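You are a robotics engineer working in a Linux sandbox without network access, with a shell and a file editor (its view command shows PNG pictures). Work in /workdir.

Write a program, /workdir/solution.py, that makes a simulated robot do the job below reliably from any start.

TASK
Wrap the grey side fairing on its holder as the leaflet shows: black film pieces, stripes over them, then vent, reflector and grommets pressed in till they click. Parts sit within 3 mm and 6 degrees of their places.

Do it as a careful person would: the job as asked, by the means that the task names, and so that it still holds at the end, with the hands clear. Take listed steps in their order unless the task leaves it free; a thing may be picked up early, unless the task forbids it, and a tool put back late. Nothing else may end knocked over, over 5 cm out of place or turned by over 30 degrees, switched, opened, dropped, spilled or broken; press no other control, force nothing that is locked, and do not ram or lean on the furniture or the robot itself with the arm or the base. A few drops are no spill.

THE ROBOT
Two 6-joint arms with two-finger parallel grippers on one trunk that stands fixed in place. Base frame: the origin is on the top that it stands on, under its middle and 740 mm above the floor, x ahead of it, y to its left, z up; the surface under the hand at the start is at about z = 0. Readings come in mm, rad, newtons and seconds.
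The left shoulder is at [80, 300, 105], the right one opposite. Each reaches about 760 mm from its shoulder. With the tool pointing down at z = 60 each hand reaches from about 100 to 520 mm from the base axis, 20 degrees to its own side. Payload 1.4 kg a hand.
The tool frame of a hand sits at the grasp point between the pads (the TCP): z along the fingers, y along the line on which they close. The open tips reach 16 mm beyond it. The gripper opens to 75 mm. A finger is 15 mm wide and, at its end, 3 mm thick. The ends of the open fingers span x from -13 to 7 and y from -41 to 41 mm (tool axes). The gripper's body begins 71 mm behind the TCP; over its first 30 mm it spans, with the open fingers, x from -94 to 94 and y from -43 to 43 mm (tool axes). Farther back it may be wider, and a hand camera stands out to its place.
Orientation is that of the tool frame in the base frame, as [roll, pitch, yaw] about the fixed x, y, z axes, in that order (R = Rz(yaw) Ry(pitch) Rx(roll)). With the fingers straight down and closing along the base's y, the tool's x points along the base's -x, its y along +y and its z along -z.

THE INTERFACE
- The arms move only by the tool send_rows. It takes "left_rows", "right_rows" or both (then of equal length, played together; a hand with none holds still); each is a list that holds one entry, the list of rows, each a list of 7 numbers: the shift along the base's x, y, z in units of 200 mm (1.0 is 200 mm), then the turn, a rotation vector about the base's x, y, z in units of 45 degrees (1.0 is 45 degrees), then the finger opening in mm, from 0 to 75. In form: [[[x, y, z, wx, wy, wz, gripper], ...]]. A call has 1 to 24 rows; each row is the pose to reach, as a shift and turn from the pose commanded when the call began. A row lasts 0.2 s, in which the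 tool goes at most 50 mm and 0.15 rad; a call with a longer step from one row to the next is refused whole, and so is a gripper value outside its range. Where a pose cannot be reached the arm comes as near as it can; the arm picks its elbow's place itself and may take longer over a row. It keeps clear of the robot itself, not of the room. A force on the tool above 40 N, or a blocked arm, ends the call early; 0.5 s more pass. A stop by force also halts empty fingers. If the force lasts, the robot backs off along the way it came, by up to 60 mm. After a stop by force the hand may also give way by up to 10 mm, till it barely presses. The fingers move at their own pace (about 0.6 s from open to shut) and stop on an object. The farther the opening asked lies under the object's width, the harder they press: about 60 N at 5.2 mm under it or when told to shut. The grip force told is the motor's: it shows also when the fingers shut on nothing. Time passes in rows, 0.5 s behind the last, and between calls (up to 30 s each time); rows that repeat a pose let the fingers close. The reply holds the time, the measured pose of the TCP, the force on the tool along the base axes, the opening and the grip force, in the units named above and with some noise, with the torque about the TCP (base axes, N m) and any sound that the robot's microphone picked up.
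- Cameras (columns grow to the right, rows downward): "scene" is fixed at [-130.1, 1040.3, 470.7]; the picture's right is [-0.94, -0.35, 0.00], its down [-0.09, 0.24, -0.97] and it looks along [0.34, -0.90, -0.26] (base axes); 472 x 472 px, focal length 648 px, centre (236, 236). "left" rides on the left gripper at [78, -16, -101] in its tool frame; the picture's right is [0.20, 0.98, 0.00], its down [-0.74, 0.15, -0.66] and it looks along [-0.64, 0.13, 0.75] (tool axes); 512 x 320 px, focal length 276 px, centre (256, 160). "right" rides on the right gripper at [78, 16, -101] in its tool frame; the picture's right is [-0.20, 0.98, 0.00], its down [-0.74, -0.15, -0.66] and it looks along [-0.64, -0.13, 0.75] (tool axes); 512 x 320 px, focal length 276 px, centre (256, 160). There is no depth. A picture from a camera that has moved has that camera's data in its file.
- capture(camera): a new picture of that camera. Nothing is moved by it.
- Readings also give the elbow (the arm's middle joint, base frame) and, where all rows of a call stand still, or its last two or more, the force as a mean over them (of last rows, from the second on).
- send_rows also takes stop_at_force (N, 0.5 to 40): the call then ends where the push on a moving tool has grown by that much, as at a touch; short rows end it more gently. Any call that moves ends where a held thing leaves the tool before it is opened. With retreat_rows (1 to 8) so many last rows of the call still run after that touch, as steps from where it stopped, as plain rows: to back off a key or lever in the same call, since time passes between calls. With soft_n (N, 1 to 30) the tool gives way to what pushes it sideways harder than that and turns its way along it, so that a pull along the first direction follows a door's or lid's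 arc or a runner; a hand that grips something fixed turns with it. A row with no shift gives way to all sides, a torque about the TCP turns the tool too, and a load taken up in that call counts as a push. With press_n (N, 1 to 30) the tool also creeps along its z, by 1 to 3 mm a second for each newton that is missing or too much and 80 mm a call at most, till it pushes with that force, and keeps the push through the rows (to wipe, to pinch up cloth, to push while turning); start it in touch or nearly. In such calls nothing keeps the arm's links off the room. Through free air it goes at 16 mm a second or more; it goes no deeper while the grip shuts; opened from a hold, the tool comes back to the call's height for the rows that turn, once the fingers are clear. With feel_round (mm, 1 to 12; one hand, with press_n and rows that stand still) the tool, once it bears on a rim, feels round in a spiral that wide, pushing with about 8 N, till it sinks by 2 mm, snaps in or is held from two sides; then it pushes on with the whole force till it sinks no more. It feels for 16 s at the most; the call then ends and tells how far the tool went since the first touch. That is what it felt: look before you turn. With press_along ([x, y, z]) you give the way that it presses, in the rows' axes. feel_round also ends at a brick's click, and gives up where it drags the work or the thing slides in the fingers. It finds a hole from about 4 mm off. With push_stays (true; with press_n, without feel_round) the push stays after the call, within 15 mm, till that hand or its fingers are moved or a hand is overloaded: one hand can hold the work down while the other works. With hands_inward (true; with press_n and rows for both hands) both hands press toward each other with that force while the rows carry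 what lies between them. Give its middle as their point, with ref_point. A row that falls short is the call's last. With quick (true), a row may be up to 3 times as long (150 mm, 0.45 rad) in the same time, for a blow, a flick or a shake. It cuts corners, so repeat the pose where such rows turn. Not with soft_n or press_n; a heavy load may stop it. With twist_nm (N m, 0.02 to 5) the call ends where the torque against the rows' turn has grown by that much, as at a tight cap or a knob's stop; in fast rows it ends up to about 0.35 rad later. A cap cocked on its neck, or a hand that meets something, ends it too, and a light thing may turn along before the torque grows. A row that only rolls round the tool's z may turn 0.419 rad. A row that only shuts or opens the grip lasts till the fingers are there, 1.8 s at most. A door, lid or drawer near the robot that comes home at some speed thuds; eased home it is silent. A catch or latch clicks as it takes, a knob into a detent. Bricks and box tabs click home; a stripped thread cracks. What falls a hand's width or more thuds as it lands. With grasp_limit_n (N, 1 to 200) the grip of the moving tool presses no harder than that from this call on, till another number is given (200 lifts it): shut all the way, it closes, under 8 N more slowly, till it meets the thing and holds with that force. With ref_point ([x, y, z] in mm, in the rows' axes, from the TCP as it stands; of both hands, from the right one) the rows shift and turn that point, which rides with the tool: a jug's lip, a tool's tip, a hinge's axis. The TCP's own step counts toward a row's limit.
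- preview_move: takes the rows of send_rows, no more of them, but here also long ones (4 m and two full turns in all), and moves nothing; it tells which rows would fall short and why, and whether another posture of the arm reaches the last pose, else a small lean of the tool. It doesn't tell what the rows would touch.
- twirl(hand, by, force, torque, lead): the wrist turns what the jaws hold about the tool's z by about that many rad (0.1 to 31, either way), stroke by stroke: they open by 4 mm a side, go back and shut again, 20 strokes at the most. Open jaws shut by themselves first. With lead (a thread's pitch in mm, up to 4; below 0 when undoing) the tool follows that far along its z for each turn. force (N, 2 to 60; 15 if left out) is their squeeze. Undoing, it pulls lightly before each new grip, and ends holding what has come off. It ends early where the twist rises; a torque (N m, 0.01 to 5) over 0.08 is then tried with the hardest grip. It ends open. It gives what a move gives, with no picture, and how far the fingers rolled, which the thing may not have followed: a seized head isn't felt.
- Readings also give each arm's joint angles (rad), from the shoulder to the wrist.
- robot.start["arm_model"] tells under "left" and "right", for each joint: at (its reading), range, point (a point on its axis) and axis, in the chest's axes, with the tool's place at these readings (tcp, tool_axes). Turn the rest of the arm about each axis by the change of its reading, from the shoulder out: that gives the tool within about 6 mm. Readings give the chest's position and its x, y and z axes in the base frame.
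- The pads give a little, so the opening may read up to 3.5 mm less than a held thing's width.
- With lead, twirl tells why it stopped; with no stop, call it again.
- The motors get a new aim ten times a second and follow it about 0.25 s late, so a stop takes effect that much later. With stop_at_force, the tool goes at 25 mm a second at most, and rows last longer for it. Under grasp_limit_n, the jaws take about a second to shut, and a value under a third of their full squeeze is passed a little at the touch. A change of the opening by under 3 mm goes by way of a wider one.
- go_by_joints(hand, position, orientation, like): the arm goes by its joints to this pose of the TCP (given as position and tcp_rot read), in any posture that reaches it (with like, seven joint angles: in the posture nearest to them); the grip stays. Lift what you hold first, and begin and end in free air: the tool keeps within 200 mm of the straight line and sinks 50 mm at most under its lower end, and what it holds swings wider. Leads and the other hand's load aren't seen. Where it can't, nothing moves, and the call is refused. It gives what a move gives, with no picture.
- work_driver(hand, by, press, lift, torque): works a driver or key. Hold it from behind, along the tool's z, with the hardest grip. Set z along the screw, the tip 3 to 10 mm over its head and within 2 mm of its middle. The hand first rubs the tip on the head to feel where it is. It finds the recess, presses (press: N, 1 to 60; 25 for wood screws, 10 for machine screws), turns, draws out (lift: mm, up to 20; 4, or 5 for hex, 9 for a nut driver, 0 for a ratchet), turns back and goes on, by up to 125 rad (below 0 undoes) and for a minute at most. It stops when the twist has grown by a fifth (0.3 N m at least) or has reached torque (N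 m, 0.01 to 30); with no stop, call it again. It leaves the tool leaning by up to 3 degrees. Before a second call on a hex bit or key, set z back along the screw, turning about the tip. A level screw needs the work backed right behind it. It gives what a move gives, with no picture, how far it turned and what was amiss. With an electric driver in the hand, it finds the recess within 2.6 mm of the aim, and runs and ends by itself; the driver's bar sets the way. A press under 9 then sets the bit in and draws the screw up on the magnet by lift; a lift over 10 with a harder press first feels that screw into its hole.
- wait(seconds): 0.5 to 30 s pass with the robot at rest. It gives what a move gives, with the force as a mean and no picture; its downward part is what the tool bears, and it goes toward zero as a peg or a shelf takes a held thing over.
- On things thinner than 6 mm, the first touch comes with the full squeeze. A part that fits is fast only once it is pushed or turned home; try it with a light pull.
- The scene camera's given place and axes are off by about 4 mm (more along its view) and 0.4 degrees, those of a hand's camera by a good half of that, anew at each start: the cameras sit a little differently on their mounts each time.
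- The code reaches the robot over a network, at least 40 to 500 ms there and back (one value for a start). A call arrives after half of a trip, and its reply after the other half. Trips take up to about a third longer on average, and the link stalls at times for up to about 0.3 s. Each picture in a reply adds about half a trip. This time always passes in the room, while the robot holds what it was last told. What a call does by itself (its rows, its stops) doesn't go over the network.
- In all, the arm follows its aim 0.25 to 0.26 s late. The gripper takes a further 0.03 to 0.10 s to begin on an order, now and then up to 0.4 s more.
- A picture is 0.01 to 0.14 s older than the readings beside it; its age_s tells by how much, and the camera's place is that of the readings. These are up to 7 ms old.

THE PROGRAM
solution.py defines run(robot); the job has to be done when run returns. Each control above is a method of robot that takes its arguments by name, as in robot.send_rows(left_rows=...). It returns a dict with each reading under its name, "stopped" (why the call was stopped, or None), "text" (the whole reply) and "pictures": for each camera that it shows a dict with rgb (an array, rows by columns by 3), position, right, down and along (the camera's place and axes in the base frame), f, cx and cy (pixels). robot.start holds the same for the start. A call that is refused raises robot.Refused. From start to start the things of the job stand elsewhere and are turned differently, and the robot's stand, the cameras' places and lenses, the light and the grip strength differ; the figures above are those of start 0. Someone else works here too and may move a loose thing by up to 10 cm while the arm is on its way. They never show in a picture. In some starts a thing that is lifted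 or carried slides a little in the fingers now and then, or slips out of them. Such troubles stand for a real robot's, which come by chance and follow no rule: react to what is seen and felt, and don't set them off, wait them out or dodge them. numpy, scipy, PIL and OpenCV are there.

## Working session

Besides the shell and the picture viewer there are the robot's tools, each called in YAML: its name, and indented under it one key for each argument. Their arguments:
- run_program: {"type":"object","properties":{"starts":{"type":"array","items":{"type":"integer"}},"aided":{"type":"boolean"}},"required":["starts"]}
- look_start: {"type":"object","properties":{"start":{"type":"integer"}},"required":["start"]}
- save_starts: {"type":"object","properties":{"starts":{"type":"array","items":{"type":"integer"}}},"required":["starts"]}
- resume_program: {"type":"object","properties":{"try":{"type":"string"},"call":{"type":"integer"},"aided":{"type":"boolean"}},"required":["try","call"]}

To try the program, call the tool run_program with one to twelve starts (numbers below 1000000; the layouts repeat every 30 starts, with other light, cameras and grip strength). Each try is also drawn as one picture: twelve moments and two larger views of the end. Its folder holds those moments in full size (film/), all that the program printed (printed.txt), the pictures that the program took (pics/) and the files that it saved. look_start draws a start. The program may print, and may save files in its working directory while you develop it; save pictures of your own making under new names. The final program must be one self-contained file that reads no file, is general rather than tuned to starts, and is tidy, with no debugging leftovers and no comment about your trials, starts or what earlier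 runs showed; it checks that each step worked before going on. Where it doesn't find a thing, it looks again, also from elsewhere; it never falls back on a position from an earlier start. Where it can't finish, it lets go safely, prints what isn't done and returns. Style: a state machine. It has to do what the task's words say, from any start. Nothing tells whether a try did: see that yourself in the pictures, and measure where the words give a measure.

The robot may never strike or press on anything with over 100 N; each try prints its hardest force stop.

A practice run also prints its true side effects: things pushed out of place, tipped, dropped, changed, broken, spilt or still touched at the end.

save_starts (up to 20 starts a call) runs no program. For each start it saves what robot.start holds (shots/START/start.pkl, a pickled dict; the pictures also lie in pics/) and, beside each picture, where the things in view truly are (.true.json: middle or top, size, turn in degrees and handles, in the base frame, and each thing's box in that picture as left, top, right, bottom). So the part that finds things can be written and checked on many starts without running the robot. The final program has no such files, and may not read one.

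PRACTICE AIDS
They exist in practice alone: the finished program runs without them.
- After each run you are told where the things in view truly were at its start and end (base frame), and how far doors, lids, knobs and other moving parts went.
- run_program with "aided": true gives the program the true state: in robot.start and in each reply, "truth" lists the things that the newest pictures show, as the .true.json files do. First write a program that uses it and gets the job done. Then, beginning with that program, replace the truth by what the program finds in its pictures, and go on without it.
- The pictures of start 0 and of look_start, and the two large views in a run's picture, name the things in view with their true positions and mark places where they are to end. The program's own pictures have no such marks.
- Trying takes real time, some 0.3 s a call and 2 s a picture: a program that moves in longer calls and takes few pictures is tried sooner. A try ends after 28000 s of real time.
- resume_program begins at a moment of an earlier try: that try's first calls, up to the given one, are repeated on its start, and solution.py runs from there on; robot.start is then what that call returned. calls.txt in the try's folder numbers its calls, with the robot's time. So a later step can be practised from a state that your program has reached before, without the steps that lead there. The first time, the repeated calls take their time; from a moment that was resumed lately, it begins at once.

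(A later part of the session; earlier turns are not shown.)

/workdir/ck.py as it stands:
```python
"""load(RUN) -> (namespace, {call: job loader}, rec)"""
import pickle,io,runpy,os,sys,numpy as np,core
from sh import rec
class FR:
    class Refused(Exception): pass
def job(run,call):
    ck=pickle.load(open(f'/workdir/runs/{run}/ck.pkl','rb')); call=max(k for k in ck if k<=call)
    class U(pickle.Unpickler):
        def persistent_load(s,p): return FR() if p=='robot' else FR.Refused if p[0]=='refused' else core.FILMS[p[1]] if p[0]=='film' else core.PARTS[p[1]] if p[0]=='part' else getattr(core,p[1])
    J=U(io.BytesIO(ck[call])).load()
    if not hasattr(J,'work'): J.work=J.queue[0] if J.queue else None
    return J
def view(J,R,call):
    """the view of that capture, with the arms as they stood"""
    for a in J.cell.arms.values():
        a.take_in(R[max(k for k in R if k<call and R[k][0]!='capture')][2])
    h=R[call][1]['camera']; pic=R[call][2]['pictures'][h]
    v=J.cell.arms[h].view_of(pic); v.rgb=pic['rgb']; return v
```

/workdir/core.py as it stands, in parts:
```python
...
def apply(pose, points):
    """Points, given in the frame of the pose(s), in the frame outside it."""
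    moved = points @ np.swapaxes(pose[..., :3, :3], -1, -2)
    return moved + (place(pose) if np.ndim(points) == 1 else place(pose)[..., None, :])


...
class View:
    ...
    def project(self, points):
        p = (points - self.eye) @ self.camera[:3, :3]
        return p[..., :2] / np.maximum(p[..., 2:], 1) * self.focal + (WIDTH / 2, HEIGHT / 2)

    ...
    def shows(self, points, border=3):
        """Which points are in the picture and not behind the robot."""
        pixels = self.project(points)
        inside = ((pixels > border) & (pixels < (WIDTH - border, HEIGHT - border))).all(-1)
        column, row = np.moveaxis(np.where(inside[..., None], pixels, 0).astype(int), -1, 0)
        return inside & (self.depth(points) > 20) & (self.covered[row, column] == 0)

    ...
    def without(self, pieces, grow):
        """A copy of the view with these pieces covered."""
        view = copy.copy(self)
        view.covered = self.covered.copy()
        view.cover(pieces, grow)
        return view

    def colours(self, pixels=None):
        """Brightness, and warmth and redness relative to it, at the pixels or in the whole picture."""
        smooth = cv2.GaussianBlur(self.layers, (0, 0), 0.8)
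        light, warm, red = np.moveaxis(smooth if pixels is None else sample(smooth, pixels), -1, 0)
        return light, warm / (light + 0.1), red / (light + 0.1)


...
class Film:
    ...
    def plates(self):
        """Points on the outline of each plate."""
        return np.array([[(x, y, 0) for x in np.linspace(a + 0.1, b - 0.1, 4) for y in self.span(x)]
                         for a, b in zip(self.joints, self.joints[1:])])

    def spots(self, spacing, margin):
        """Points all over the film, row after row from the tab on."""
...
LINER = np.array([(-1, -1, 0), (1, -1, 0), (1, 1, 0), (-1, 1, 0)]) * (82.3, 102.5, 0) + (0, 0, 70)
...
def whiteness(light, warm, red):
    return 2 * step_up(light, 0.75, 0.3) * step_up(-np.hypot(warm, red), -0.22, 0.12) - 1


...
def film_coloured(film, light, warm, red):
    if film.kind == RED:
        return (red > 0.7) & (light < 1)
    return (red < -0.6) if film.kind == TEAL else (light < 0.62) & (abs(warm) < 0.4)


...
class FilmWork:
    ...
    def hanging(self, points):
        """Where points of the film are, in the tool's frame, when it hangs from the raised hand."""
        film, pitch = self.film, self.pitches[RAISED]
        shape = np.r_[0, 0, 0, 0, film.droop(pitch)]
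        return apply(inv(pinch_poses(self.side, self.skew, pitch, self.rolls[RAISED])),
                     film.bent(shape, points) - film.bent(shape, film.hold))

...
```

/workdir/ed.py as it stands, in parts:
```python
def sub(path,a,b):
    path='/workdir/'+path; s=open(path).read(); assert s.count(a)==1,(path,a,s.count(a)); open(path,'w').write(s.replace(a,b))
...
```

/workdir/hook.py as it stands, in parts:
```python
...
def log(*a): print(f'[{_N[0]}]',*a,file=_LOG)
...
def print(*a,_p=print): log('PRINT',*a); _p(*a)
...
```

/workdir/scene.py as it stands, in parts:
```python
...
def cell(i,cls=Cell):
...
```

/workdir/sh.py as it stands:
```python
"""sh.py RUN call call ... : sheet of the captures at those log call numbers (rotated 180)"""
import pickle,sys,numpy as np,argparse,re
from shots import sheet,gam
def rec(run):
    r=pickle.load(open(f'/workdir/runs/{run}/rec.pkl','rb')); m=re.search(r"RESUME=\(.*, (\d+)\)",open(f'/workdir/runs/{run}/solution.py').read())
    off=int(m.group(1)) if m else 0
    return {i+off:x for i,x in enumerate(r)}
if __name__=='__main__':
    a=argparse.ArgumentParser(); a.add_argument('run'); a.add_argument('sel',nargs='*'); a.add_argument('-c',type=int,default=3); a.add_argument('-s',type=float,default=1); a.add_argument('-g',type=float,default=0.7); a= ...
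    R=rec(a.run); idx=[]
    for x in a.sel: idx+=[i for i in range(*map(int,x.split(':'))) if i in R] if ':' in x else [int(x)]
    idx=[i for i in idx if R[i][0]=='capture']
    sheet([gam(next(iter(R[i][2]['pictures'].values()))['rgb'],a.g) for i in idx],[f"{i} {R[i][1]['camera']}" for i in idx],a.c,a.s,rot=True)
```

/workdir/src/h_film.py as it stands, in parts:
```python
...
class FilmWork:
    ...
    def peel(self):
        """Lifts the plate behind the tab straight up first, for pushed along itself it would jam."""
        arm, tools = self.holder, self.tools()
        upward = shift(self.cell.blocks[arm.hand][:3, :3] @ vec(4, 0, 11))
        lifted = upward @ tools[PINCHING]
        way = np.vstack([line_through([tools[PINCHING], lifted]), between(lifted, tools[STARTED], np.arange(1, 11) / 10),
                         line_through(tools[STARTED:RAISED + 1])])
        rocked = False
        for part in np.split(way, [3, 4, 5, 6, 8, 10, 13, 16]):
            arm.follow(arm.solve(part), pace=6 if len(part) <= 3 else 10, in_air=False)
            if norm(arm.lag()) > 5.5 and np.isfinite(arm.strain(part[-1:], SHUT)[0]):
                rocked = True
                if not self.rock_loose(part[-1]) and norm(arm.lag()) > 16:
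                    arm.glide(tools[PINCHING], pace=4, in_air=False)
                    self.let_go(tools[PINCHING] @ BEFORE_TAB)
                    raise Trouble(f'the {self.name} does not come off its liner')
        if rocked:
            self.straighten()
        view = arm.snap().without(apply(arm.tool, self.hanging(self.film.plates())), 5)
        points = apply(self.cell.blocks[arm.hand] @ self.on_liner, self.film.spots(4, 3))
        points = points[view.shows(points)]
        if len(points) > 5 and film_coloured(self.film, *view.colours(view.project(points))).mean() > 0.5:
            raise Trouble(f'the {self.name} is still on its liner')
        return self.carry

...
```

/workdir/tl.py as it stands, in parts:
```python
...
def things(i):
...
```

```bash
cd /workdir && cat > t_gone.py <<'E'
from ck import *
from core import *
import glob,re,sys
for d in sorted(glob.glob(sys.argv[1])):
    run=d[5:]; L=open(d+'/log.txt').read(); R=rec(run); out=[]
    for m in re.finditer(r'\[(\d+)\] STATE peel',L):
        c0=int(m.group(1)); c=min((k for k in R if k>c0 and R[k][0]=='capture'),default=None)
        if c is None: continue
        J=job(run,c0); w=J.work; w.on_liner=w.film.on_liner; arm=w.holder
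        v=view(J,R,c).without(apply(arm.tool, w.hanging(w.film.plates())), 5)
        points = apply(w.cell.blocks[arm.hand] @ w.on_liner, w.film.spots(4, 3)); points=points[v.shows(points)]
        col=v.colours(v.project(points)) if len(points) else None
        out.append('%s n%d f%.2f w%.2f'%(w.name[:2],len(points),film_coloured(w.film,*col).mean(),(whiteness(*col)>0).mean()) if col else w.name[:2]+' none')
    print(run,*out,sep=' | ')
E
python3 t_gone.py 'runs/05[25]_*'
```

```text
052_start0 | lo n263 f0.00 w1.00 | te n25 f0.00 w0.76 | sh n225 f0.08 w0.60
052_start20 | lo n267 f0.00 w1.00 | te n25 f0.00 w0.76 | sh n225 f0.08 w0.60
052_start30 | ta n64 f0.00 w1.00
052_start39 | ta none
052_start40 | ta n149 f0.00 w0.99 | re n20 f0.00 w0.70 | po n202 f0.11 w0.86
052_start55 | ta n96 f0.00 w1.00 | re n20 f0.00 w0.70
052_start6 | lo n250 f0.00 w1.00 | te n25 f0.00 w0.76 | sh n225 f0.16 w0.60
052_start61 | po n202 f0.06 w0.86 | sh n225 f0.17 w0.60 | lo n249 f0.00 w1.00
052_start67 | po n202 f0.13 w0.86 | sh n225 f0.08 w0.60 | lo n267 f0.00 w1.00
052_start73 | po n202 f0.00 w0.86 | sh n225 f0.16 w0.60 | lo n245 f0.00 w1.00
052_start74 | po n202 f0.05 w0.86 | sh n225 f0.07 w0.60 | lo n255 f0.00 w1.00
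052_start9 | lo n267 f0.00 w1.00 | te n25 f0.00 w0.76 | sh n215 f0.38 w0.62
055_start13 | lo n242 f0.00 w1.00 | te n25 f0.00 w0.76 | sh n225 f0.16 w0.60
055_start30 | ta n223 f0.00 w1.00 | re n20 f0.00 w0.70 | po n202 f0.04 w0.80
055_start39 | ta n216 f0.00 w1.00 | re n20 f0.00 w0.65 | po n202 f0.71 w0.25
055_start44 | ta n223 f0.00 w1.00 | re n20 f0.00 w0.70 | po n202 f0.05 w0.86
055_start51 | ta n104 f0.00 w1.00 | re n20 f0.95 w0.05
055_start55 | ta n94 f0.00 w1.00 | re n20 f0.95 w0.00
055_start56 | ta n145 f0.00 w1.00 | re n20 f0.00 w0.70 | po n202 f0.08 w0.81
055_start60 | po n202 f0.08 w0.86 | sh n225 f0.08 w0.60 | lo n272 f0.00 w1.00
055_start61 | po n202 f0.04 w0.86 | sh n225 f0.17 w0.60 | lo n249 f0.00 w1.00
055_start69 | po n202 f0.10 w0.80 | sh n206 f0.37 w0.63 | lo n268 f0.00 w1.00
055_start73 | po n202 f0.77 w0.13
055_start8 | lo n251 f0.00 w1.00
```

```bash
cd /workdir && python3 - <<'E'
from ed import *
p='src/h_film.py'
sub(p,"""        points = apply(self.cell.blocks[arm.hand] @ self.on_liner, self.film.spots(4, 3))
        points = points[view.shows(points)]
        if len(points) > 5 and film_coloured(self.film, *view.colours(view.project(points))).mean() > 0.5:
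""","""        points = apply(self.on_liner, self.film.spots(4, 3))
        points = apply(self.cell.blocks[arm.hand], points[points[:, 0] > LINER[0, 0] + 3])
        points = points[view.shows(points)]
        if len(points) > 5 and (whiteness(*view.colours(view.project(points))) > 0).mean() < 0.45:
""")
E
python3 build.py; cat t_probe.py | head -30; ls runs | tr '\n' ' ' | sed 's/_start/:/g' | cut -c1-2500
```

```text
import re,sys
for run in sys.argv[1:]:
    print('==',run); line=''
    for l in open(f'runs/{run}/log.txt'):
        n=[float(x) for x in re.findall(r'-?\d+\.?\d*',l.split('] ',1)[-1])]
        if 'STATE insert' in l: print(line); line=l.split()[3]+': '
        elif '] probe' in l: line+='(%.1f,%.1f|%.0f%s) '%(n[2],n[3],n[4],'S' if 'snap' in l else '')
        elif '] push' in l: line+='P%d/%.0f/%.1f%s '%(-n[0],n[3],n[6],'S' if 'snap' in l else '')
        elif 'STATE press' in l: line+='TOP '
        elif 'heard: ' in l and 'snap' not in l: line+=l.split('heard: ')[1].strip()[:10]+' '
        elif 'Trouble:' in l or 'Error' in l: line+=l.strip()
    print(line)
002:1 003:9 005:3 006:3 007:3 008:3 009:3 010:3 011:3 012:3 013:14 013:3 013:5 014:3 015:0 015:20 015:3 015:7 016:0 016:20 016:3 016:7 017:3 018:3 019:3 020:3 021:123 021:153 021:183 021:213 021:243 021:273 021:3 021:303 021:33 021:333 021:63 021:93 022:3 023:3 024:3 025:3 026:3 027:3 028:3 029:0 029:21 029:23 029:3 029:8 029:9 030:3 031:1 031:16 031:2 031:21 031:23 031:24 031:26 031:29 031:3 031:33 031:7 031:8 032:0 032:14 032:30 032:35 032:37 032:5 032:7 032:90 033:0 033:150 033:155 033:35 033:37 033:44 033:5 033:60 033:67 033:74 033:95 033:97 034:21 034:3 034:30 034:37 034:42 034:48 034:5 034:61 034:67 034:70 034:82 034:9 035:11 035:20 035:3 035:30 035:39 035:40 035:55 035:6 035:61 035:67 035:73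 035:82 036:73 037:73 038:73 039:73 040:73 041:73 042:73 043:73 044:73 045:73 046:0 046:20 046:30 046:35 046:40 046:55 046:6 046:61 046:67 046:74 046:86 046:9 047:61 048:61 049:61 050:0 051:0 052:0 052:20 052:30 052:39 052:40 052:55 052:6 052:61 052:67 052:73 052:74 052:9 053:73 054:6 055:13 055:30 055:39 055:44 055:51 055:55 055:56 055:60 055:61 055:69 055:73 055:8 056:8 057:73 058:61 
```

```bash
cd /workdir && python3 t_probe.py runs/033_* 2>&1 | cut -c1-260 | head -70
```

```text
== runs/033_start0
Traceback (most recent call last):
  File "/workdir/t_probe.py", line 4, in <module>
    for l in open(f'runs/{run}/log.txt'):
             ~~~~^^^^^^^^^^^^^^^^^^^^^^^
FileNotFoundError: [Errno 2] No such file or directory: 'runs/runs/033_start0/log.txt'
```

```bash
cd /workdir && python3 t_probe.py $(ls runs | grep -E "^03[23]_") 2>&1 | cut -c1-330 | grep -v '^$'
```

```text
== 032_start0
vent: P-10/-0/1.7 P-24/20/-0.7 TOP P-24/17/0.1 
reflector: P-10/1/0.4 P-24/23/-0.7 TOP P-24/15/-0.2 
grommet: P-10/0/0.2 P-24/23/-2.7 TOP P-24/20/8.0 <run_path>.Trouble: neither arm can take the grommet where it lies
== 032_start14
<run_path>.Trouble: neither arm can take the vent where it lies
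== 032_start30
== 032_start35
<run_path>.Trouble: the long film does not come off its liner
== 032_start37
<run_path>.Trouble: the long film does not come off its liner
== 032_start5
vent: P-10/0/1.6 P-24/18/0.8 TOP P-24/-0/18.8 
reflector: P-10/-0/18.0 P-24/5/5.7 TOP P-24/10/-0.3 
grommet: P-10/0/-0.9 P-24/18/-9.1 pop TOP P-24/12/-10.2 thud <run_path>.Trouble: the grommet is no longer where it was
== 032_start7
vent: P-10/0/1.5 P-24/20/-2.1 pop TOP P-24/17/10.8 
reflector: P-10/-1/-0.3 P-24/22/10.0 TOP P-24/17/3.6 
grommet: P-10/0/0.3 P-24/20/-9.6 TOP P-24/16/0.7 
grommet: P-10/-1/-1.0 P-24/24/-6.6 TOP P-24/9/-12.9 
== 032_start90
<run_path>.Trouble: the long film is not to be seen on the fairing
== 033_start0
vent: (3.6,0.9|-0) (1.4,-3.0|4) (0.5,-1.2|4) (1.1,-2.4|4) (1.4,-0.8|4) (1.6,-0.5|4) (-0.7,1.0|4) (2.4,-0.3|4) (2.9,0.9|0) (-2.1,0.8|3) (-0.3,-1.2|4) (-0.3,-0.9|4) (-0.3,0.9|3) P4/3/2.5 P6/7/0.5 P8/9/0.2 P10/11/-0.0 P12/13/-0.2 TOP P4/4/13.3 P6/6/13.1 P8/8/12.9 P10/10/12.7 P12/13/12.4 P15/15/12.1 P18/20/11.7 P22/21/10.7 
reflector: (-2.0,-1.6|7) (1.3,0.2|7) (-2.1,-0.8|7) (-0.5,-1.9|7) (0.3,-2.6|7) (-1.4,-1.0|7) (-0.6,0.2|7) (0.7,1.4|2) (-1.8,0.2|7) (0.6,-1.3|7) (0.1,0.1|2) P4/5/2.0 P6/7/2.2 P8/8/2.0 P10/12/1.8 P12/13/1.7 TOP 
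grommet: (-1.6,-1.6|5) (1.1,-1.6|6) (0.2,1.3|0) (-2.0,-0.7|6) (-1.6,0.8|6) (0.2,-1.5|6) (0.3,1.4|5) (-0.4,1.6|4) (1.7,1.6|0) (-1.2,-0.5|5) (0.7,1.2|-0) P4/4/-1.5 P6/6/-1.9 P8/9/-2.4 P10/8/-2.9 P12/12/-3.9S pop TOP 
grommet: (-1.2,0.3|1S) 
grommet: (-0.4,1.0|4) (0.9,-0.1|7) (-0.6,-1.7|7) (-1.5,-0.1|2) P4/6/1.8 P6/6/1.7 P8/9/1.5 P10/10/1.3 P12/11/1.1 TOP 
== 033_start150
<run_path>.Trouble: the tapered film is not to be seen on the fairing
== 033_start155
== 033_start35
<run_path>.Trouble: the long film is not to be seen on the fairing
== 033_start37
<run_path>.Trouble: the long film is not to be seen on the fairing
== 033_start44
<run_path>.Trouble: the long film is not to be seen on the fairing
== 033_start5
vent: (3.2,-0.3|6) (2.9,-2.0|6) (2.5,-0.3|6) (2.1,-1.9|6) (2.4,0.9|6) (3.0,0.8|6) (0.1,0.4|1) (2.0,-1.2|6) (4.2,2.0|6) (-0.7,0.4|0) (1.5,-0.2|2) P4/2/-0.8 P6/5/-1.4 P8/8/-1.7 P10/10/-2.0 P12/12/-2.0 TOP 
reflector: (-1.5,-0.5|6) (1.7,0.0|6) (-2.8,1.0|6) (-0.5,-1.6|6) (2.1,-1.7|6) (-0.9,-0.4|6) (0.4,-0.6|6) (0.8,1.9|6) (-1.7,0.1|6) (-0.2,-0.7|6) (-1.2,-0.4|6) (-0.3,0.7|6) (0.8,-1.0|6) (0.5,0.4|6) (-1.1,-2.2|6) (2.2,-0.1|6) (0.1,0.9|6) (-2.4,2.2|6) (0.8,0.8|6) (1.0,-3.1|6) (-2.7,-0.2|6) (-1.0,2.3|0) P4/3/-1.2 P6/8/-1.6 P8/8/-1.8 P
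grommet: (-0.9,-0.7|1) (0.8,-1.1|4) (0.7,0.7|1) (-2.7,-0.5|4) (-1.4,0.8|-0) (-0.4,-1.9|6) (0.2,1.2|0) (0.2,0.9|-0) (2.9,1.6|6) (-0.5,-0.9|5) (-1.5,0.7|0) P4/4/-0.5 P6/4/-0.8S pop TOP P4/4/7.6S <run_path>.Trouble: the grommet is no longer where it was
== 033_start60
vent: (0.4,-0.9|1) (-0.8,-1.0|0) (0.6,1.3|6) (0.9,-0.8|0) (-0.5,-2.0|6) (-3.9,2.4|6) (-3.1,2.3|6) (1.0,-0.5|0) (-3.2,-2.7|6) (1.4,-1.1|-0) (-0.0,-1.6|-0) TOP <run_path>.Trouble: the reflector is no longer where it was
== 033_start67
vent: (-0.3,0.2|7) (-0.2,0.1|7) (3.4,0.2|8) (-0.1,-0.9|5) (0.0,-1.5|5) (-1.3,-0.1|4) (-1.3,0.4|4) (1.4,0.5|5) (-2.3,-0.7|3) (1.2,1.8|7) (0.2,0.3|5) (-1.0,-0.0|4) (-0.4,-0.5|4) (1.8,-1.1|4) (2.0,1.7|6) (0.3,2.4|6) (0.1,-2.0|6) (-1.5,2.4|6) (-2.6,-0.9|4) (1.3,2.1|6) (1.7,-0.6|5) (-1.3,1.3|6) (-1.5,-2.9|6) (-1.9,-0.3|0) TOP 
reflector: (0.9,0.5|-0) (0.4,-1.1|6) (-2.0,-1.9|6) (-0.9,-2.0|6) (-1.9,1.1|6) (0.4,-0.1|0) (-0.2,2.7|6) (2.5,1.3|6) (-1.3,-0.5|6) (1.1,-2.2|6) (-0.0,0.3|6) (0.5,-0.5|0) TOP 
grommet: (1.6,0.7|9) (1.2,-1.6|9) (0.1,-0.3|9) (0.7,-0.4|9) (0.7,0.4|9) (1.4,0.6|9) (-1.3,1.9|9) (1.9,0.5|9) (1.7,2.8|2) (-3.1,2.3|7) (-0.3,0.5|9) (1.1,0.0|9) (-1.5,-1.1|9) (0.3,-0.8|9) (-0.2,2.6|9) (-2.0,1.5|9) (2.4,2.4|2) TOP 
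grommet: (-0.5,-1.0|2) TOP 
== 033_start74
<run_path>.Trouble: the right camera sees the fairing too badly
== 033_start95
== 033_start97
```

```bash
cd /workdir && cat t_why.py tl.py; python3 - <<'E'
import tl
for i in range(30):
    T=tl.things(i); f=[t for t in T if 'fittings board' in t['name']]
    print(i,[(t['name'].split()[-1][0] if 'vent' not in t['name'] else 'V',*[int(c) for c in t['centre']]) for t in T if any(k in t['name'] for k in('vent','reflector','grommet'))])
E
```

```text
from scene import *
import collections
def terms(a,q,opening):
    c,r=a.balls(q,opening); d={n:(s.distance(c)-r).min(-1) for n,s in a.bench.solids.items() if n!='clutter'}
    ce,ra=a.balls(q,opening,gripper_bulk); hand=ce[:,WRIST_BALL:],ra[WRIST_BALL:]
    d['own']=np.minimum(gap(*hand,ce[:,:3],ra[:3]),gap(*hand,shoulder(a.hand)-np.outer((25,60),Z),vec(69,69))); d['joint']=100*(joint_room(q)-0.02); return d
def whyp(i,part,pose,up):
    c=cell(i); w=PartWork(c,part); w.pose=pose; g,h,l=w.grasps(up)
    for a in c.arms.values():
        T=pose@g; D=[terms(a,a.solve(T@shift(-k*Z)),w.opening(g[0])) for k in (0,28)]; d={n:np.minimum(D[0][n],D[1][n]) for n in D[0]}; m=np.min(list(d.values()),0)
        for k in np.argsort(-m)[:2]: print(i,a.hand,'z',T[k,:3,2],'x',T[k,:3,0],{n:round(v[k]) for n,v in d.items() if v[k]<5})
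if __name__=='__main__':
    U=lambda p,part,yaw=0,tilt=0: shift(p)@turn(Z,deg(yaw))@turn(X,deg(tilt))@shift(-part.middle)
    whyp(8,GROMMET,U((556,-523,9),GROMMET),True); whyp(23,GROMMET,U((429,-563,9),GROMMET),True)
    print([(t['name'],t['centre'],t['yaw'],t['size']) for i in (13,23,26) for t in cell(i).things if 'vent' in t['name'] or 'leaf' in t['name'] or 'rack' in t['name']])
    t=[t for t in cell(13).things if 'vent' in t['name']][0]; whyp(13,VENT,U(t['centre'],VENT,t['yaw']),True)
    from pv import load
    for i,part,key in ((2,GROMMET,(300,-295,9)),(24,REFLECTOR,(438,-51,9)),(1,GROMMET,(237,-228,13)),(16,GROMMET,(252,-364,10))):
        V,F,B=load(i); vs=[v for v in V if v.tag!='search' and v.tag[1]==key]; off=place(F)-place(cell(i).fairing); pose=shift(-off)@recognise(vs,part,vec(*key)+off); print('axis',pose[:3,2],apply(pose,part.middle))
        pose=shift(vec(*key)-apply(pose,part.middle))@pose; whyp(i,part,pose,False)
import json,pickle,numpy as np
def things(i):
    out={}
    L=[]
    for c in ('scene','left','right'):
        d=json.load(open(f'shots/{i}/pics/000_{c}.true.json'))
        for t in d['things']:
            k=(t['name'],tuple(t['centre']))
            if k not in out: out[k]=t; L.append(t)
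    return L
0 [('V', 477, -164, 10), ('g', 488, -302, 9), ('g', 378, -189, 9)]
1 [('V', 536, 139, 10), ('g', 329, -137, 9), ('g', 237, -228, 13), ('g', 536, -78, 9)]
2 [('V', 538, 74, 10), ('r', 259, 201, 10), ('g', 526, -210, 9), ('g', 391, -213, 9), ('g', 300, -295, 9)]
3 [('V', 193, 224, 10), ('r', 343, 241, 10), ('g', 345, 146, 9), ('g', 547, 66, 9), ('g', 481, -183, 16)]
4 [('V', 468, 62, 19), ('g', 543, -60, 9), ('g', 537, -147, 9), ('g', 276, -319, 18)]
5 [('V', 475, 15, 19), ('r', 421, 109, 10), ('g', 540, 35, 9), ('g', 427, 19, 9), ('g', 390, -252, 9)]
6 [('V', 355, 158, 10), ('r', 225, -232, 10), ('g', 532, -121, 9), ('g', 274, -319, 18)]
7 [('V', 204, -28, 10), ('r', 541, -348, 10), ('g', 324, -55, 9), ('g', 236, -619, 9), ('g', 535, -220, 9)]
8 [('V', 227, 146, 10), ('r', 538, 67, 10), ('g', 263, -359, 18), ('g', 273, -411, 13), ('g', 556, -523, 9)]
9 [('V', 540, 67, 10), ('r', 427, 137, 10), ('g', 534, -70, 9), ('g', 425, 20, 9), ('g', 315, -187, 9)]
10 [('V', 471, 17, 19), ('r', 310, -297, 10), ('g', 284, 161, 9), ('g', 349, 90, 9), ('g', 543, -177, 9)]
11 [('V', 254, 212, 10), ('r', 536, 56, 10), ('g', 430, -89, 9), ('g', 536, -97, 9), ('g', 432, -33, 9)]
12 [('V', 475, 115, 19), ('r', 339, 200, 10), ('g', 535, 185, 9), ('g', 412, 188, 9), ('g', 542, 67, 9)]
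13 [('V', 149, 255, 10), ('r', 535, 70, 10), ('g', 248, 195, 9), ('g', 430, 86, 9), ('g', 522, -113, 9)]
14 [('r', 538, 114, 10), ('g', 537, -161, 9), ('g', 403, 137, 9), ('g', 538, -113, 9)]
15 [('V', 322, 212, 10), ('r', 496, 29, 10), ('g', 537, -57, 9), ('g', 398, -330, 9), ('g', 517, -207, 9)]
16 [('V', 192, 175, 10), ('r', 528, -1, 10), ('g', 248, 133, 9), ('g', 252, -364, 10), ('g', 321, -295, 9)]
17 [('V', 224, 249, 10), ('r', 344, -173, 10), ('g', 533, -125, 9), ('g', 533, -49, 9), ('g', 535, 103, 9)]
18 [('V', 223, 210, 10), ('r', 537, -11, 10), ('g', 430, -25, 9), ('g', 421, -230, 9)]
19 [('V', 192, 202, 10), ('r', 528, -15, 10), ('g', 414, -214, 9), ('g', 518, 123, 9)]
20 [('V', 242, 141, 10), ('g', 237, 44, 9), ('g', 484, -80, 9), ('g', 490, -258, 9)]
21 [('V', 475, 15, 19), ('r', 435, -135, 10), ('g', 540, -255, 9), ('g', 218, -362, 18), ('g', 536, -126, 9)]
22 [('V', 211, 133, 10), ('r', 519, -229, 10), ('g', 506, 98, 9), ('g', 531, -129, 9), ('g', 248, -284, 9)]
23 [('V', 175, 14, 10), ('r', 536, -166, 10), ('g', 256, -311, 9), ('g', 484, -292, 9), ('g', 429, -563, 9)]
24 [('V', 284, 83, 10), ('r', 438, -51, 9), ('g', 427, -126, 9), ('g', 536, -186, 9)]
25 [('V', 475, 65, 19), ('g', 435, -56, 9), ('g', 248, -240, 9)]
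26 [('V', 427, -18, 11), ('r', 451, 227, 10), ('g', 539, -127, 9), ('g', 311, -189, 9), ('g', 229, -302, 18)]
27 [('V', 282, 165, 10), ('g', 306, -434, 9), ('g', 236, -359, 13)]
28 [('V', 475, 165, 19), ('r', 481, 236, 10), ('g', 240, -212, 9), ('g', 531, 160, 9)]
29 [('V', 212, 135, 10), ('r', 315, -386, 10), ('g', 536, -190, 9), ('g', 200, -385, 9), ('g', 531, -86, 9)]
```

```bash
cd /workdir && wc -l src/*.py && cat src/i_part.py
```

```text
   146 src/a_head.py
    94 src/b_arm.py
   244 src/c_see.py
   202 src/d_things.py
   451 src/e_robot.py
   209 src/f_find.py
   132 src/g_cell.py
   450 src/h_film.py
   340 src/i_part.py
    55 src/j_job.py
  2323 total
# ---------------------------------------------------------------------------- pressing parts in

# At the pick and at the hole, the hand first stops this far off and takes a picture.
STAND_OFF = 28


class Search:
    """Looks over the bench, patch by patch, and keeps the blobs that may be parts."""

    def __init__(self, cell):
        self.cell, self.blobs = cell, []
        x, y = grid(np.arange(130, 620, 20), np.arange(-700, 440, 20))
        self.spots = np.c_[x, y, np.full(len(x), 21)]
        self.unseen, self.bare = np.ones(len(x), bool), np.zeros(len(x), bool)

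    def arms_for(self, point):
        return sorted(self.cell.arms.values(), key=lambda arm: norm(shoulder(arm.hand) - point))

    def look(self, points, distance, toward, level=21):
        """A picture of the points, with everything blanked out that stands above that level; or None."""
        for arm in self.arms_for(points.mean(0)):
            self.cell.park(arm.other)
            view = arm.look_at(points, distance, toward)
            if view is not None:
                view.cover([apply(block @ film.on_liner, film.outline)
                            for hand, block in self.cell.blocks.items() for film in self.cell.films_on(hand)], 7)
                return self.cell.bench.blank_out(view, level)
        return None

    def forget(self, point, reach):
        """Takes the bench round the point as not seen."""
        self.unseen |= norm(self.spots - point) < reach
        self.blobs = [blob for blob in self.blobs if norm(blob[0] - point) > reach]

    def scan(self, around, slant):
        """Looks at the best patch that is still unseen."""
        bench = self.cell.bench
        possible = (bench.distance(self.spots, VAGUE) > 0) & (apply(inv(self.cell.fairing), self.spots)[:, 0] < 450)
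        self.unseen &= possible
        spots = self.spots[self.unseen]
        if not len(spots):
            return
        near = norm(spots[:, None] - spots) < 110
        best = np.argmax(np.sqrt(near.sum(1)) / (norm(spots - around) + 120))
        view = self.look(spots[near[best]], 290, vec((spots[best, 0] - 250) / 800, slant, -1))
        self.unseen &= norm(self.spots - spots[best]) > 35
        if view is None:
            return
        floor = self.spots - 15 * Z
        sight = floor - view.eye
        seen = (view.shows(floor, 12) & ~bench.hides(floor, view.eye, VAGUE)
                & (norm(sight) < 440) & (unit(sight)[:, 2] < -0.6))
        self.unseen &= ~seen
        _, warm, _ = view.colours(view.project(floor[seen]))
        self.bare[seen] = (warm > 0.3) & (warm < 0.62)
        for blob in spot_parts(view):
            if norm(self.spots[possible] - blob[0]).min() < 25:
                twins = [b for b in self.blobs if norm(b[0] - blob[0]) < 18 and b[1] is blob[1]]
                self.blobs = [b for b in self.blobs if norm(b[0] - blob[0]) >= 18 or b[1] is not blob[1]]
                self.blobs.append(min(twins + [blob], key=lambda b: b[2]))

    def examine(self, part, point):
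        """The pose of such a part near the point, from close-ups in two directions; or None."""
        box = point + corners(-np.ones(3), np.ones(3)) * (part.radius, part.radius, 0) * 0.8 + 8 * Z
        outward = unit((point - shoulder(self.arms_for(point)[0].hand)) * (1, 1, 0))
        views = [self.look(box, 160, 0.75 * apply(turn(Z, aside), outward) - Z) for aside in deg([-50, 50])]
        views = [view for view in views if view is not None]
        return recognise(views, part, point) if views else None

    def find(self, part, around):
        """The pose of a loose part of this kind. The search spreads out from a point."""
        for slant in (0, 0.35, -0.35):
            while True:
                fussy = self.unseen.any()
                likely = [k for k, (_, kind, doubt, *_) in enumerate(self.blobs)
                          if (kind is part and doubt < 0.55) or (not fussy and kind.round == part.round)]
                if likely:
                    point = self.blobs.pop(min(likely, key=lambda k: self.blobs[k][2]))[0]
                    pose = self.examine(part, point)
                    if pose is not None:
                        self.blobs = [b for b in self.blobs if norm(b[0] - place(pose)) > part.radius]
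                        return pose
                    if fussy:
                        self.unseen |= norm(self.spots - point) < 110
                        around = point
                elif fussy:
                    self.scan(around, slant)
                else:
                    break
            self.unseen[:] = True
        raise Trouble(f'no loose {part.name} is to be seen')

    def free_spots(self):
        """Places on the bench where a part can be put down."""
        floor = self.spots * (1, 1, 0)
        taken = ~self.bare | (self.cell.bench.distance(self.spots - 15 * Z, VAGUE + ('bench',)) < 10)
        return floor[(norm(floor[:, None] - floor[taken]) > 30).all(1)]


class PartWork:
    """The states that take one part from the bench to its hole. Each returns the next state."""

    def __init__(self, cell, part):
        self.cell, self.part, self.name = cell, part, part.name
        self.pose = self.arm = self.grasp = self.goal = self.hole = None
        self.last_seen = None

    def begin(self):
        self.pose = self.cell.search.find(self.part, place(self.cell.fairing) if self.last_seen is None else self.last_seen)
        self.pose[2, 3] -= min(apply(self.pose, self.part.points)[:, 2].min(), 0)
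        self.last_seen = apply(self.pose, self.part.middle)
        return self.approach

    # Planning.

    def grasps(self, upright):
        """Tool poses in the part's frame, with how each is turned about the peg and leans from it."""
        part = self.part
        headings = range(0, 360, 15 if part.round else 180 if upright else 90)
        heading, lean = grid(deg(headings), deg(range(-50, 51, 10) if upright else range(-140, 141, 10)))
        height = np.where(part.round | (abs(np.sin(heading)) < 0.5), part.grip_at, 1)
        return shift(height[:, None] * Z) @ turn(Z, heading) @ turn(Y, lean + np.pi) @ shift(2.8 * Z), heading, lean

    def opening(self, grasp):
        return min(np.ptp(self.part.points @ grasp[:3, 1]) + (15 if self.part.round else 9), WIDE)

    def cost_of(self, arm, tools, opening, way_off):
        """What speaks against these tool poses, and against the way to them; inf if they are not possible."""
        downward = np.arccos(np.clip(-tools[:, 2, 2], -1, 1))
        costs = np.where(downward < deg(66), (downward / deg(30)) ** 2 + np.maximum(tools[:, 2, 0], 0), np.inf)
        for poses in (tools, way_off):
            fine = np.isfinite(costs)
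            costs[fine] += arm.strain(poses[fine], opening, ('clutter',))
        return costs

    def picks(self, arm, upright):
        """The best few grasps for each lean: their costs, poses, headings and leans."""
        grasps, heading, lean = self.grasps(upright)
        tools = self.pose @ grasps
        costs = 8 * tools[:, 2, 1] ** 2
        openings = np.round([self.opening(grasp) for grasp in grasps], -1)
        for opening in np.unique(openings):
            same = openings == opening
            costs[same] += self.cost_of(arm, tools[same], self.opening(grasps[same][0]),
                                        tools[same] @ shift(-STAND_OFF * Z))
        best = [k for value in np.unique(lean)
                for k in np.argsort(np.where(lean == value, costs, np.inf))[:1 if self.part.round else 4]
                if np.isfinite(costs[k]) and lean[k] == value]
        return [(costs[k], grasps[k], heading[k], lean[k]) for k in best]

    def ways_in(self, arm, pick):
        """The best way to bring the part, held so, to each of its free holes."""
        cost, grasp, heading, lean = pick
        spins = turn(Z, deg(np.arange(0, 360 if self.part.round else 1, 15)))
        for hole, at in self.part.places.items():
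            if hole not in self.cell.done:
                goals = self.cell.fairing @ shift(at) @ spins
                tools = goals @ shift(2 * Z) @ grasp
                inward = unit((place(self.cell.fairing) - place(tools)) * (1, 1, 0))
                costs = (self.cost_of(arm, tools, self.opening(grasp) - 6, shift((STAND_OFF + 5) * Z) @ tools)
                         + 0.4 * (tools[:, :3, 0] * inward).sum(1))
                yield cost + costs.min(), arm, grasp, goals[costs.argmin()], hole

    def ways_down(self, arm, pick, spots):
        """The best way to put the part, held so, down on one of the spots as upright as can be."""
        cost, grasp, heading, lean = pick
        tilt = lean - np.clip(lean, -deg(50), deg(50))
        attitudes = turn(Z, deg(np.arange(0, 360, 30))) @ turn(Y, -tilt) @ turn(Z, -heading)
        height = 1 - apply(attitudes[0], self.part.points)[:, 2].min()
        goals = (shift(spots + height * Z)[:, None] @ attitudes).reshape(-1, 4, 4)
        costs = self.cost_of(arm, goals @ grasp, self.opening(grasp), shift(STAND_OFF * Z) @ goals @ grasp)
        costs += norm(place(goals) - place(self.pose)) / 300
        return cost + costs.min() + 20 * abs(tilt), arm, grasp, goals[costs.argmin()], None

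    def plan(self):
        """Chooses arm, grasp and hole. A part that lies, or that must change hands, is put down first."""
        upright = self.pose[2, 2] > np.cos(deg(12))
        picks = [(arm, pick) for arm in self.cell.arms.values() for pick in self.picks(arm, upright)]
        ways = [way for arm, pick in picks if upright for way in self.ways_in(arm, pick)]
        if not any(np.isfinite(way[0]) for way in ways):
            spots = self.cell.search.free_spots()
            wanted = vec(220, 0, 0) if upright else place(self.pose)
            spots = spots[np.argsort(norm(spots - wanted))[:24:2]]
            ways = [self.ways_down(arm, pick, spots) for arm, pick in picks if len(spots)]
        ways = [way for way in ways if np.isfinite(way[0])]
        if not ways:
            raise Trouble(f'neither arm can take the {self.name} where it lies')
        _, self.arm, self.grasp, self.goal, self.hole = min(ways, key=lambda way: way[0])

    # Taking the part.

    def approach(self):
        """Brings the open fingers over the part, and makes sure where it is."""
        self.plan()
        arm = self.arm
        self.cell.park(arm.other)
        tool = self.pose @ self.grasp @ shift(-STAND_OFF * Z)
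        arm.travel(shift(18 * Z) @ tool, self.opening(self.grasp))
        for _ in range(3):
            arm.glide(tool, pace=12, rest=3)
            fit = fit_part(arm.snap(), self.part, self.pose, (4, 4, 4, 0.02, 0.02, 0.01 if self.part.round else 0.06))
            if fit is None:
                self.cell.search.forget(self.last_seen, 120)
                raise Trouble(f'the {self.name} is no longer where it was')
            self.pose = fit.pose
            tool = self.pose @ self.grasp @ shift(-STAND_OFF * Z)
            if norm(place(tool) - place(arm.tool)) < 5:
                break
        return self.take

    def in_hand(self, view):
        """Sees how the part sits in the fingers; tells whether it was found."""
        guess = view.tool @ inv(self.grasp)
        fit = fit_part(view, self.part, guess, (2, 2, 1.5, 0.04, 0.04, 0.01 if self.part.round else 0.05), (8, 5, 3, 2))
        if fit:
            self.grasp = inv(fit.pose) @ view.tool
        return bool(fit)

    def holds(self):
        return self.arm.opening > 8

    def take(self):
        arm, tool = self.arm, self.pose @ self.grasp
        arm.glide(tool @ shift(-16 * Z), tool, pace=6, rest=2)
        arm.settle(tool, 1.2)
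        self.grasp = inv(self.pose) @ arm.tool
        arm.set_grip(SHUT, grasp_limit_n=30)
        self.grasp[:3, 3] -= self.grasp[:3, 1] * (self.grasp[:3, 1] @ (place(self.grasp) - self.part.grip_at * Z))
        arm.glide(shift(14 * Z) @ tool, shift(14 * Z) @ tool @ shift(-20 * Z), pace=8, rest=3)
        if not self.holds():
            raise Trouble(f'the {self.name} was not taken')
        self.in_hand(arm.snap())
        return self.set_down if self.hole is None else self.bring

    def carry(self, goal):
        """Brings the part to a pose over the goal."""
        arm = self.arm
        with arm.carrying(apply(inv(self.grasp), corners(self.part.low, self.part.high))):
            arm.travel(shift((STAND_OFF + 5) * Z) @ goal @ self.grasp, pace=25, rest=3)
        if not self.holds():
            raise Trouble(f'the {self.name} has slipped out of the fingers')

    def let_go(self, opening):
        arm = self.arm
        arm.push(0 * Z)
        arm.set_grip(opening, grasp_limit_n=200)
        arm.glide(arm.tool @ shift(-14 * Z), shift(14 * Z) @ arm.tool @ shift(-14 * Z), pace=8)

    def set_down(self):
        self.carry(self.goal)
        self.last_seen = apply(self.goal, self.part.middle)
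        self.arm.glide(shift(-3 * Z) @ self.goal @ self.grasp, pace=5, rest=2, in_air=False)
        self.let_go(self.opening(self.grasp))
        self.cell.search.blobs.insert(0, (self.last_seen, self.part, -1))
        return self.begin

    # Putting it in.

    def bring(self):
        """Brings the part over its hole, and sees where both are."""
        arm, cell, part = self.arm, self.cell, self.part
        self.carry(self.goal)
        self.last_seen = place(self.goal)
        view = arm.snap()
        self.in_hand(view)
        view.cover([apply(view.tool @ inv(self.grasp), part.points)], 3)
        fit = Fit([view], lambda v, pose: fairing_edges(v, pose, cell.done), cell.fairing,
                  (2, 2, 1.5, 0.003, 0.003, 0.006), (7, 5, 3, 2))
        if fit.found >= 20 and fit.share > 0.5:
            self.goal = fit.pose @ inv(cell.fairing) @ self.goal
        return self.insert

    def probe(self, offset):
        """Lowers the peg that far beside the supposed hole; tells where the part stops, from its seat."""
        arm, seated = self.arm, self.goal @ shift(offset) @ self.grasp
        over = shift((self.part.depth + 3) * Z) @ seated
        arm.glide(over, pace=6, rest=2)
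        arm.settle(over, 0.8, 2)
        arm.glide(shift(-Z) @ seated, pace=3, rest=2, in_air=False)
        return place(inv(self.goal) @ arm.tool @ inv(self.grasp))

    def withdraw(self):
        self.arm.push(0 * Z, 1)
        self.arm.glide(shift(4 * Z) @ self.arm.tool, pace=4)

    def insert(self):
        """Feels for the hole with the peg, each time where it is now most likely to be."""
        x, y = grid(*[np.arange(-5, 5.1, 0.5)] * 2)
        offsets = np.c_[x, y, 0 * x]
        likely = np.exp(-0.5 * (norm(offsets) / 1.6) ** 2)
        self.arm.heard = ''
        for _ in range(20):
            stop = self.probe(offsets[likely.argmax()])
            if stop[2] < self.part.depth / 2:
                break
            likely *= 1 - 0.85 * np.exp(-0.5 * (norm(offsets - stop * (1, 1, 0)) / 1.0) ** 2)
            self.withdraw()
        else:
            raise Trouble(f'the {self.name} does not find its hole')
        self.goal = self.goal @ shift(stop * (1, 1, 0))
        self.click(IN_GRIP)
        self.let_go(self.opening(self.grasp) - 6)
        return self.check if self.clicked() else self.press

    def clicked(self):
        return self.arm.heard.rfind('snap') > self.arm.heard.rfind('pop')

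    def click(self, forces):
        for force in forces:
            if not self.clicked():
                self.arm.push(-force * Z)

    def press(self):
        """Presses on the part with the shut fingertips until it clicks."""
        arm = self.arm
        tools = arm.fingertips_on(apply(self.goal, self.part.high * Z)[None], Z)
        if tools is None:
            raise Trouble(f'the {self.name} cannot be pressed')
        arm.travel(shift(22 * Z) @ tools[0], SHUT)
        arm.glide(shift(6 * Z) @ tools[0], pace=6, rest=2)
        arm.settle(shift(6 * Z) @ tools[0], 1, 2)
        arm.glide(shift(-2 * Z) @ tools[0], pace=3, rest=1, in_air=False)
        self.click(ON_TOP)
        arm.push(0 * Z)
        arm.glide(shift(25 * Z) @ tools[0], pace=10, rest=2)
        return self.check

    def check(self):
        part, cell = self.part, self.cell
        cell.bench.solids[self.hole] = Solid.box(part.low, part.high).at(self.goal)
        box = apply(self.goal, corners(part.low * (1, 1, 0), part.high))
        outward = unit((place(self.goal) - place(cell.fairing)) * (1, 1, 0))
        view = self.arm.look_at(box[1::2] + 3 * Z, 170, 0.3 * X - 0.4 * outward - Z)
        cell.done[self.hole] = inv(cell.fairing) @ self.goal
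        return None


IN_GRIP = (4, 6, 8, 10, 12)
ON_TOP = (4, 6, 8, 10, 12, 15, 18, 22)
```

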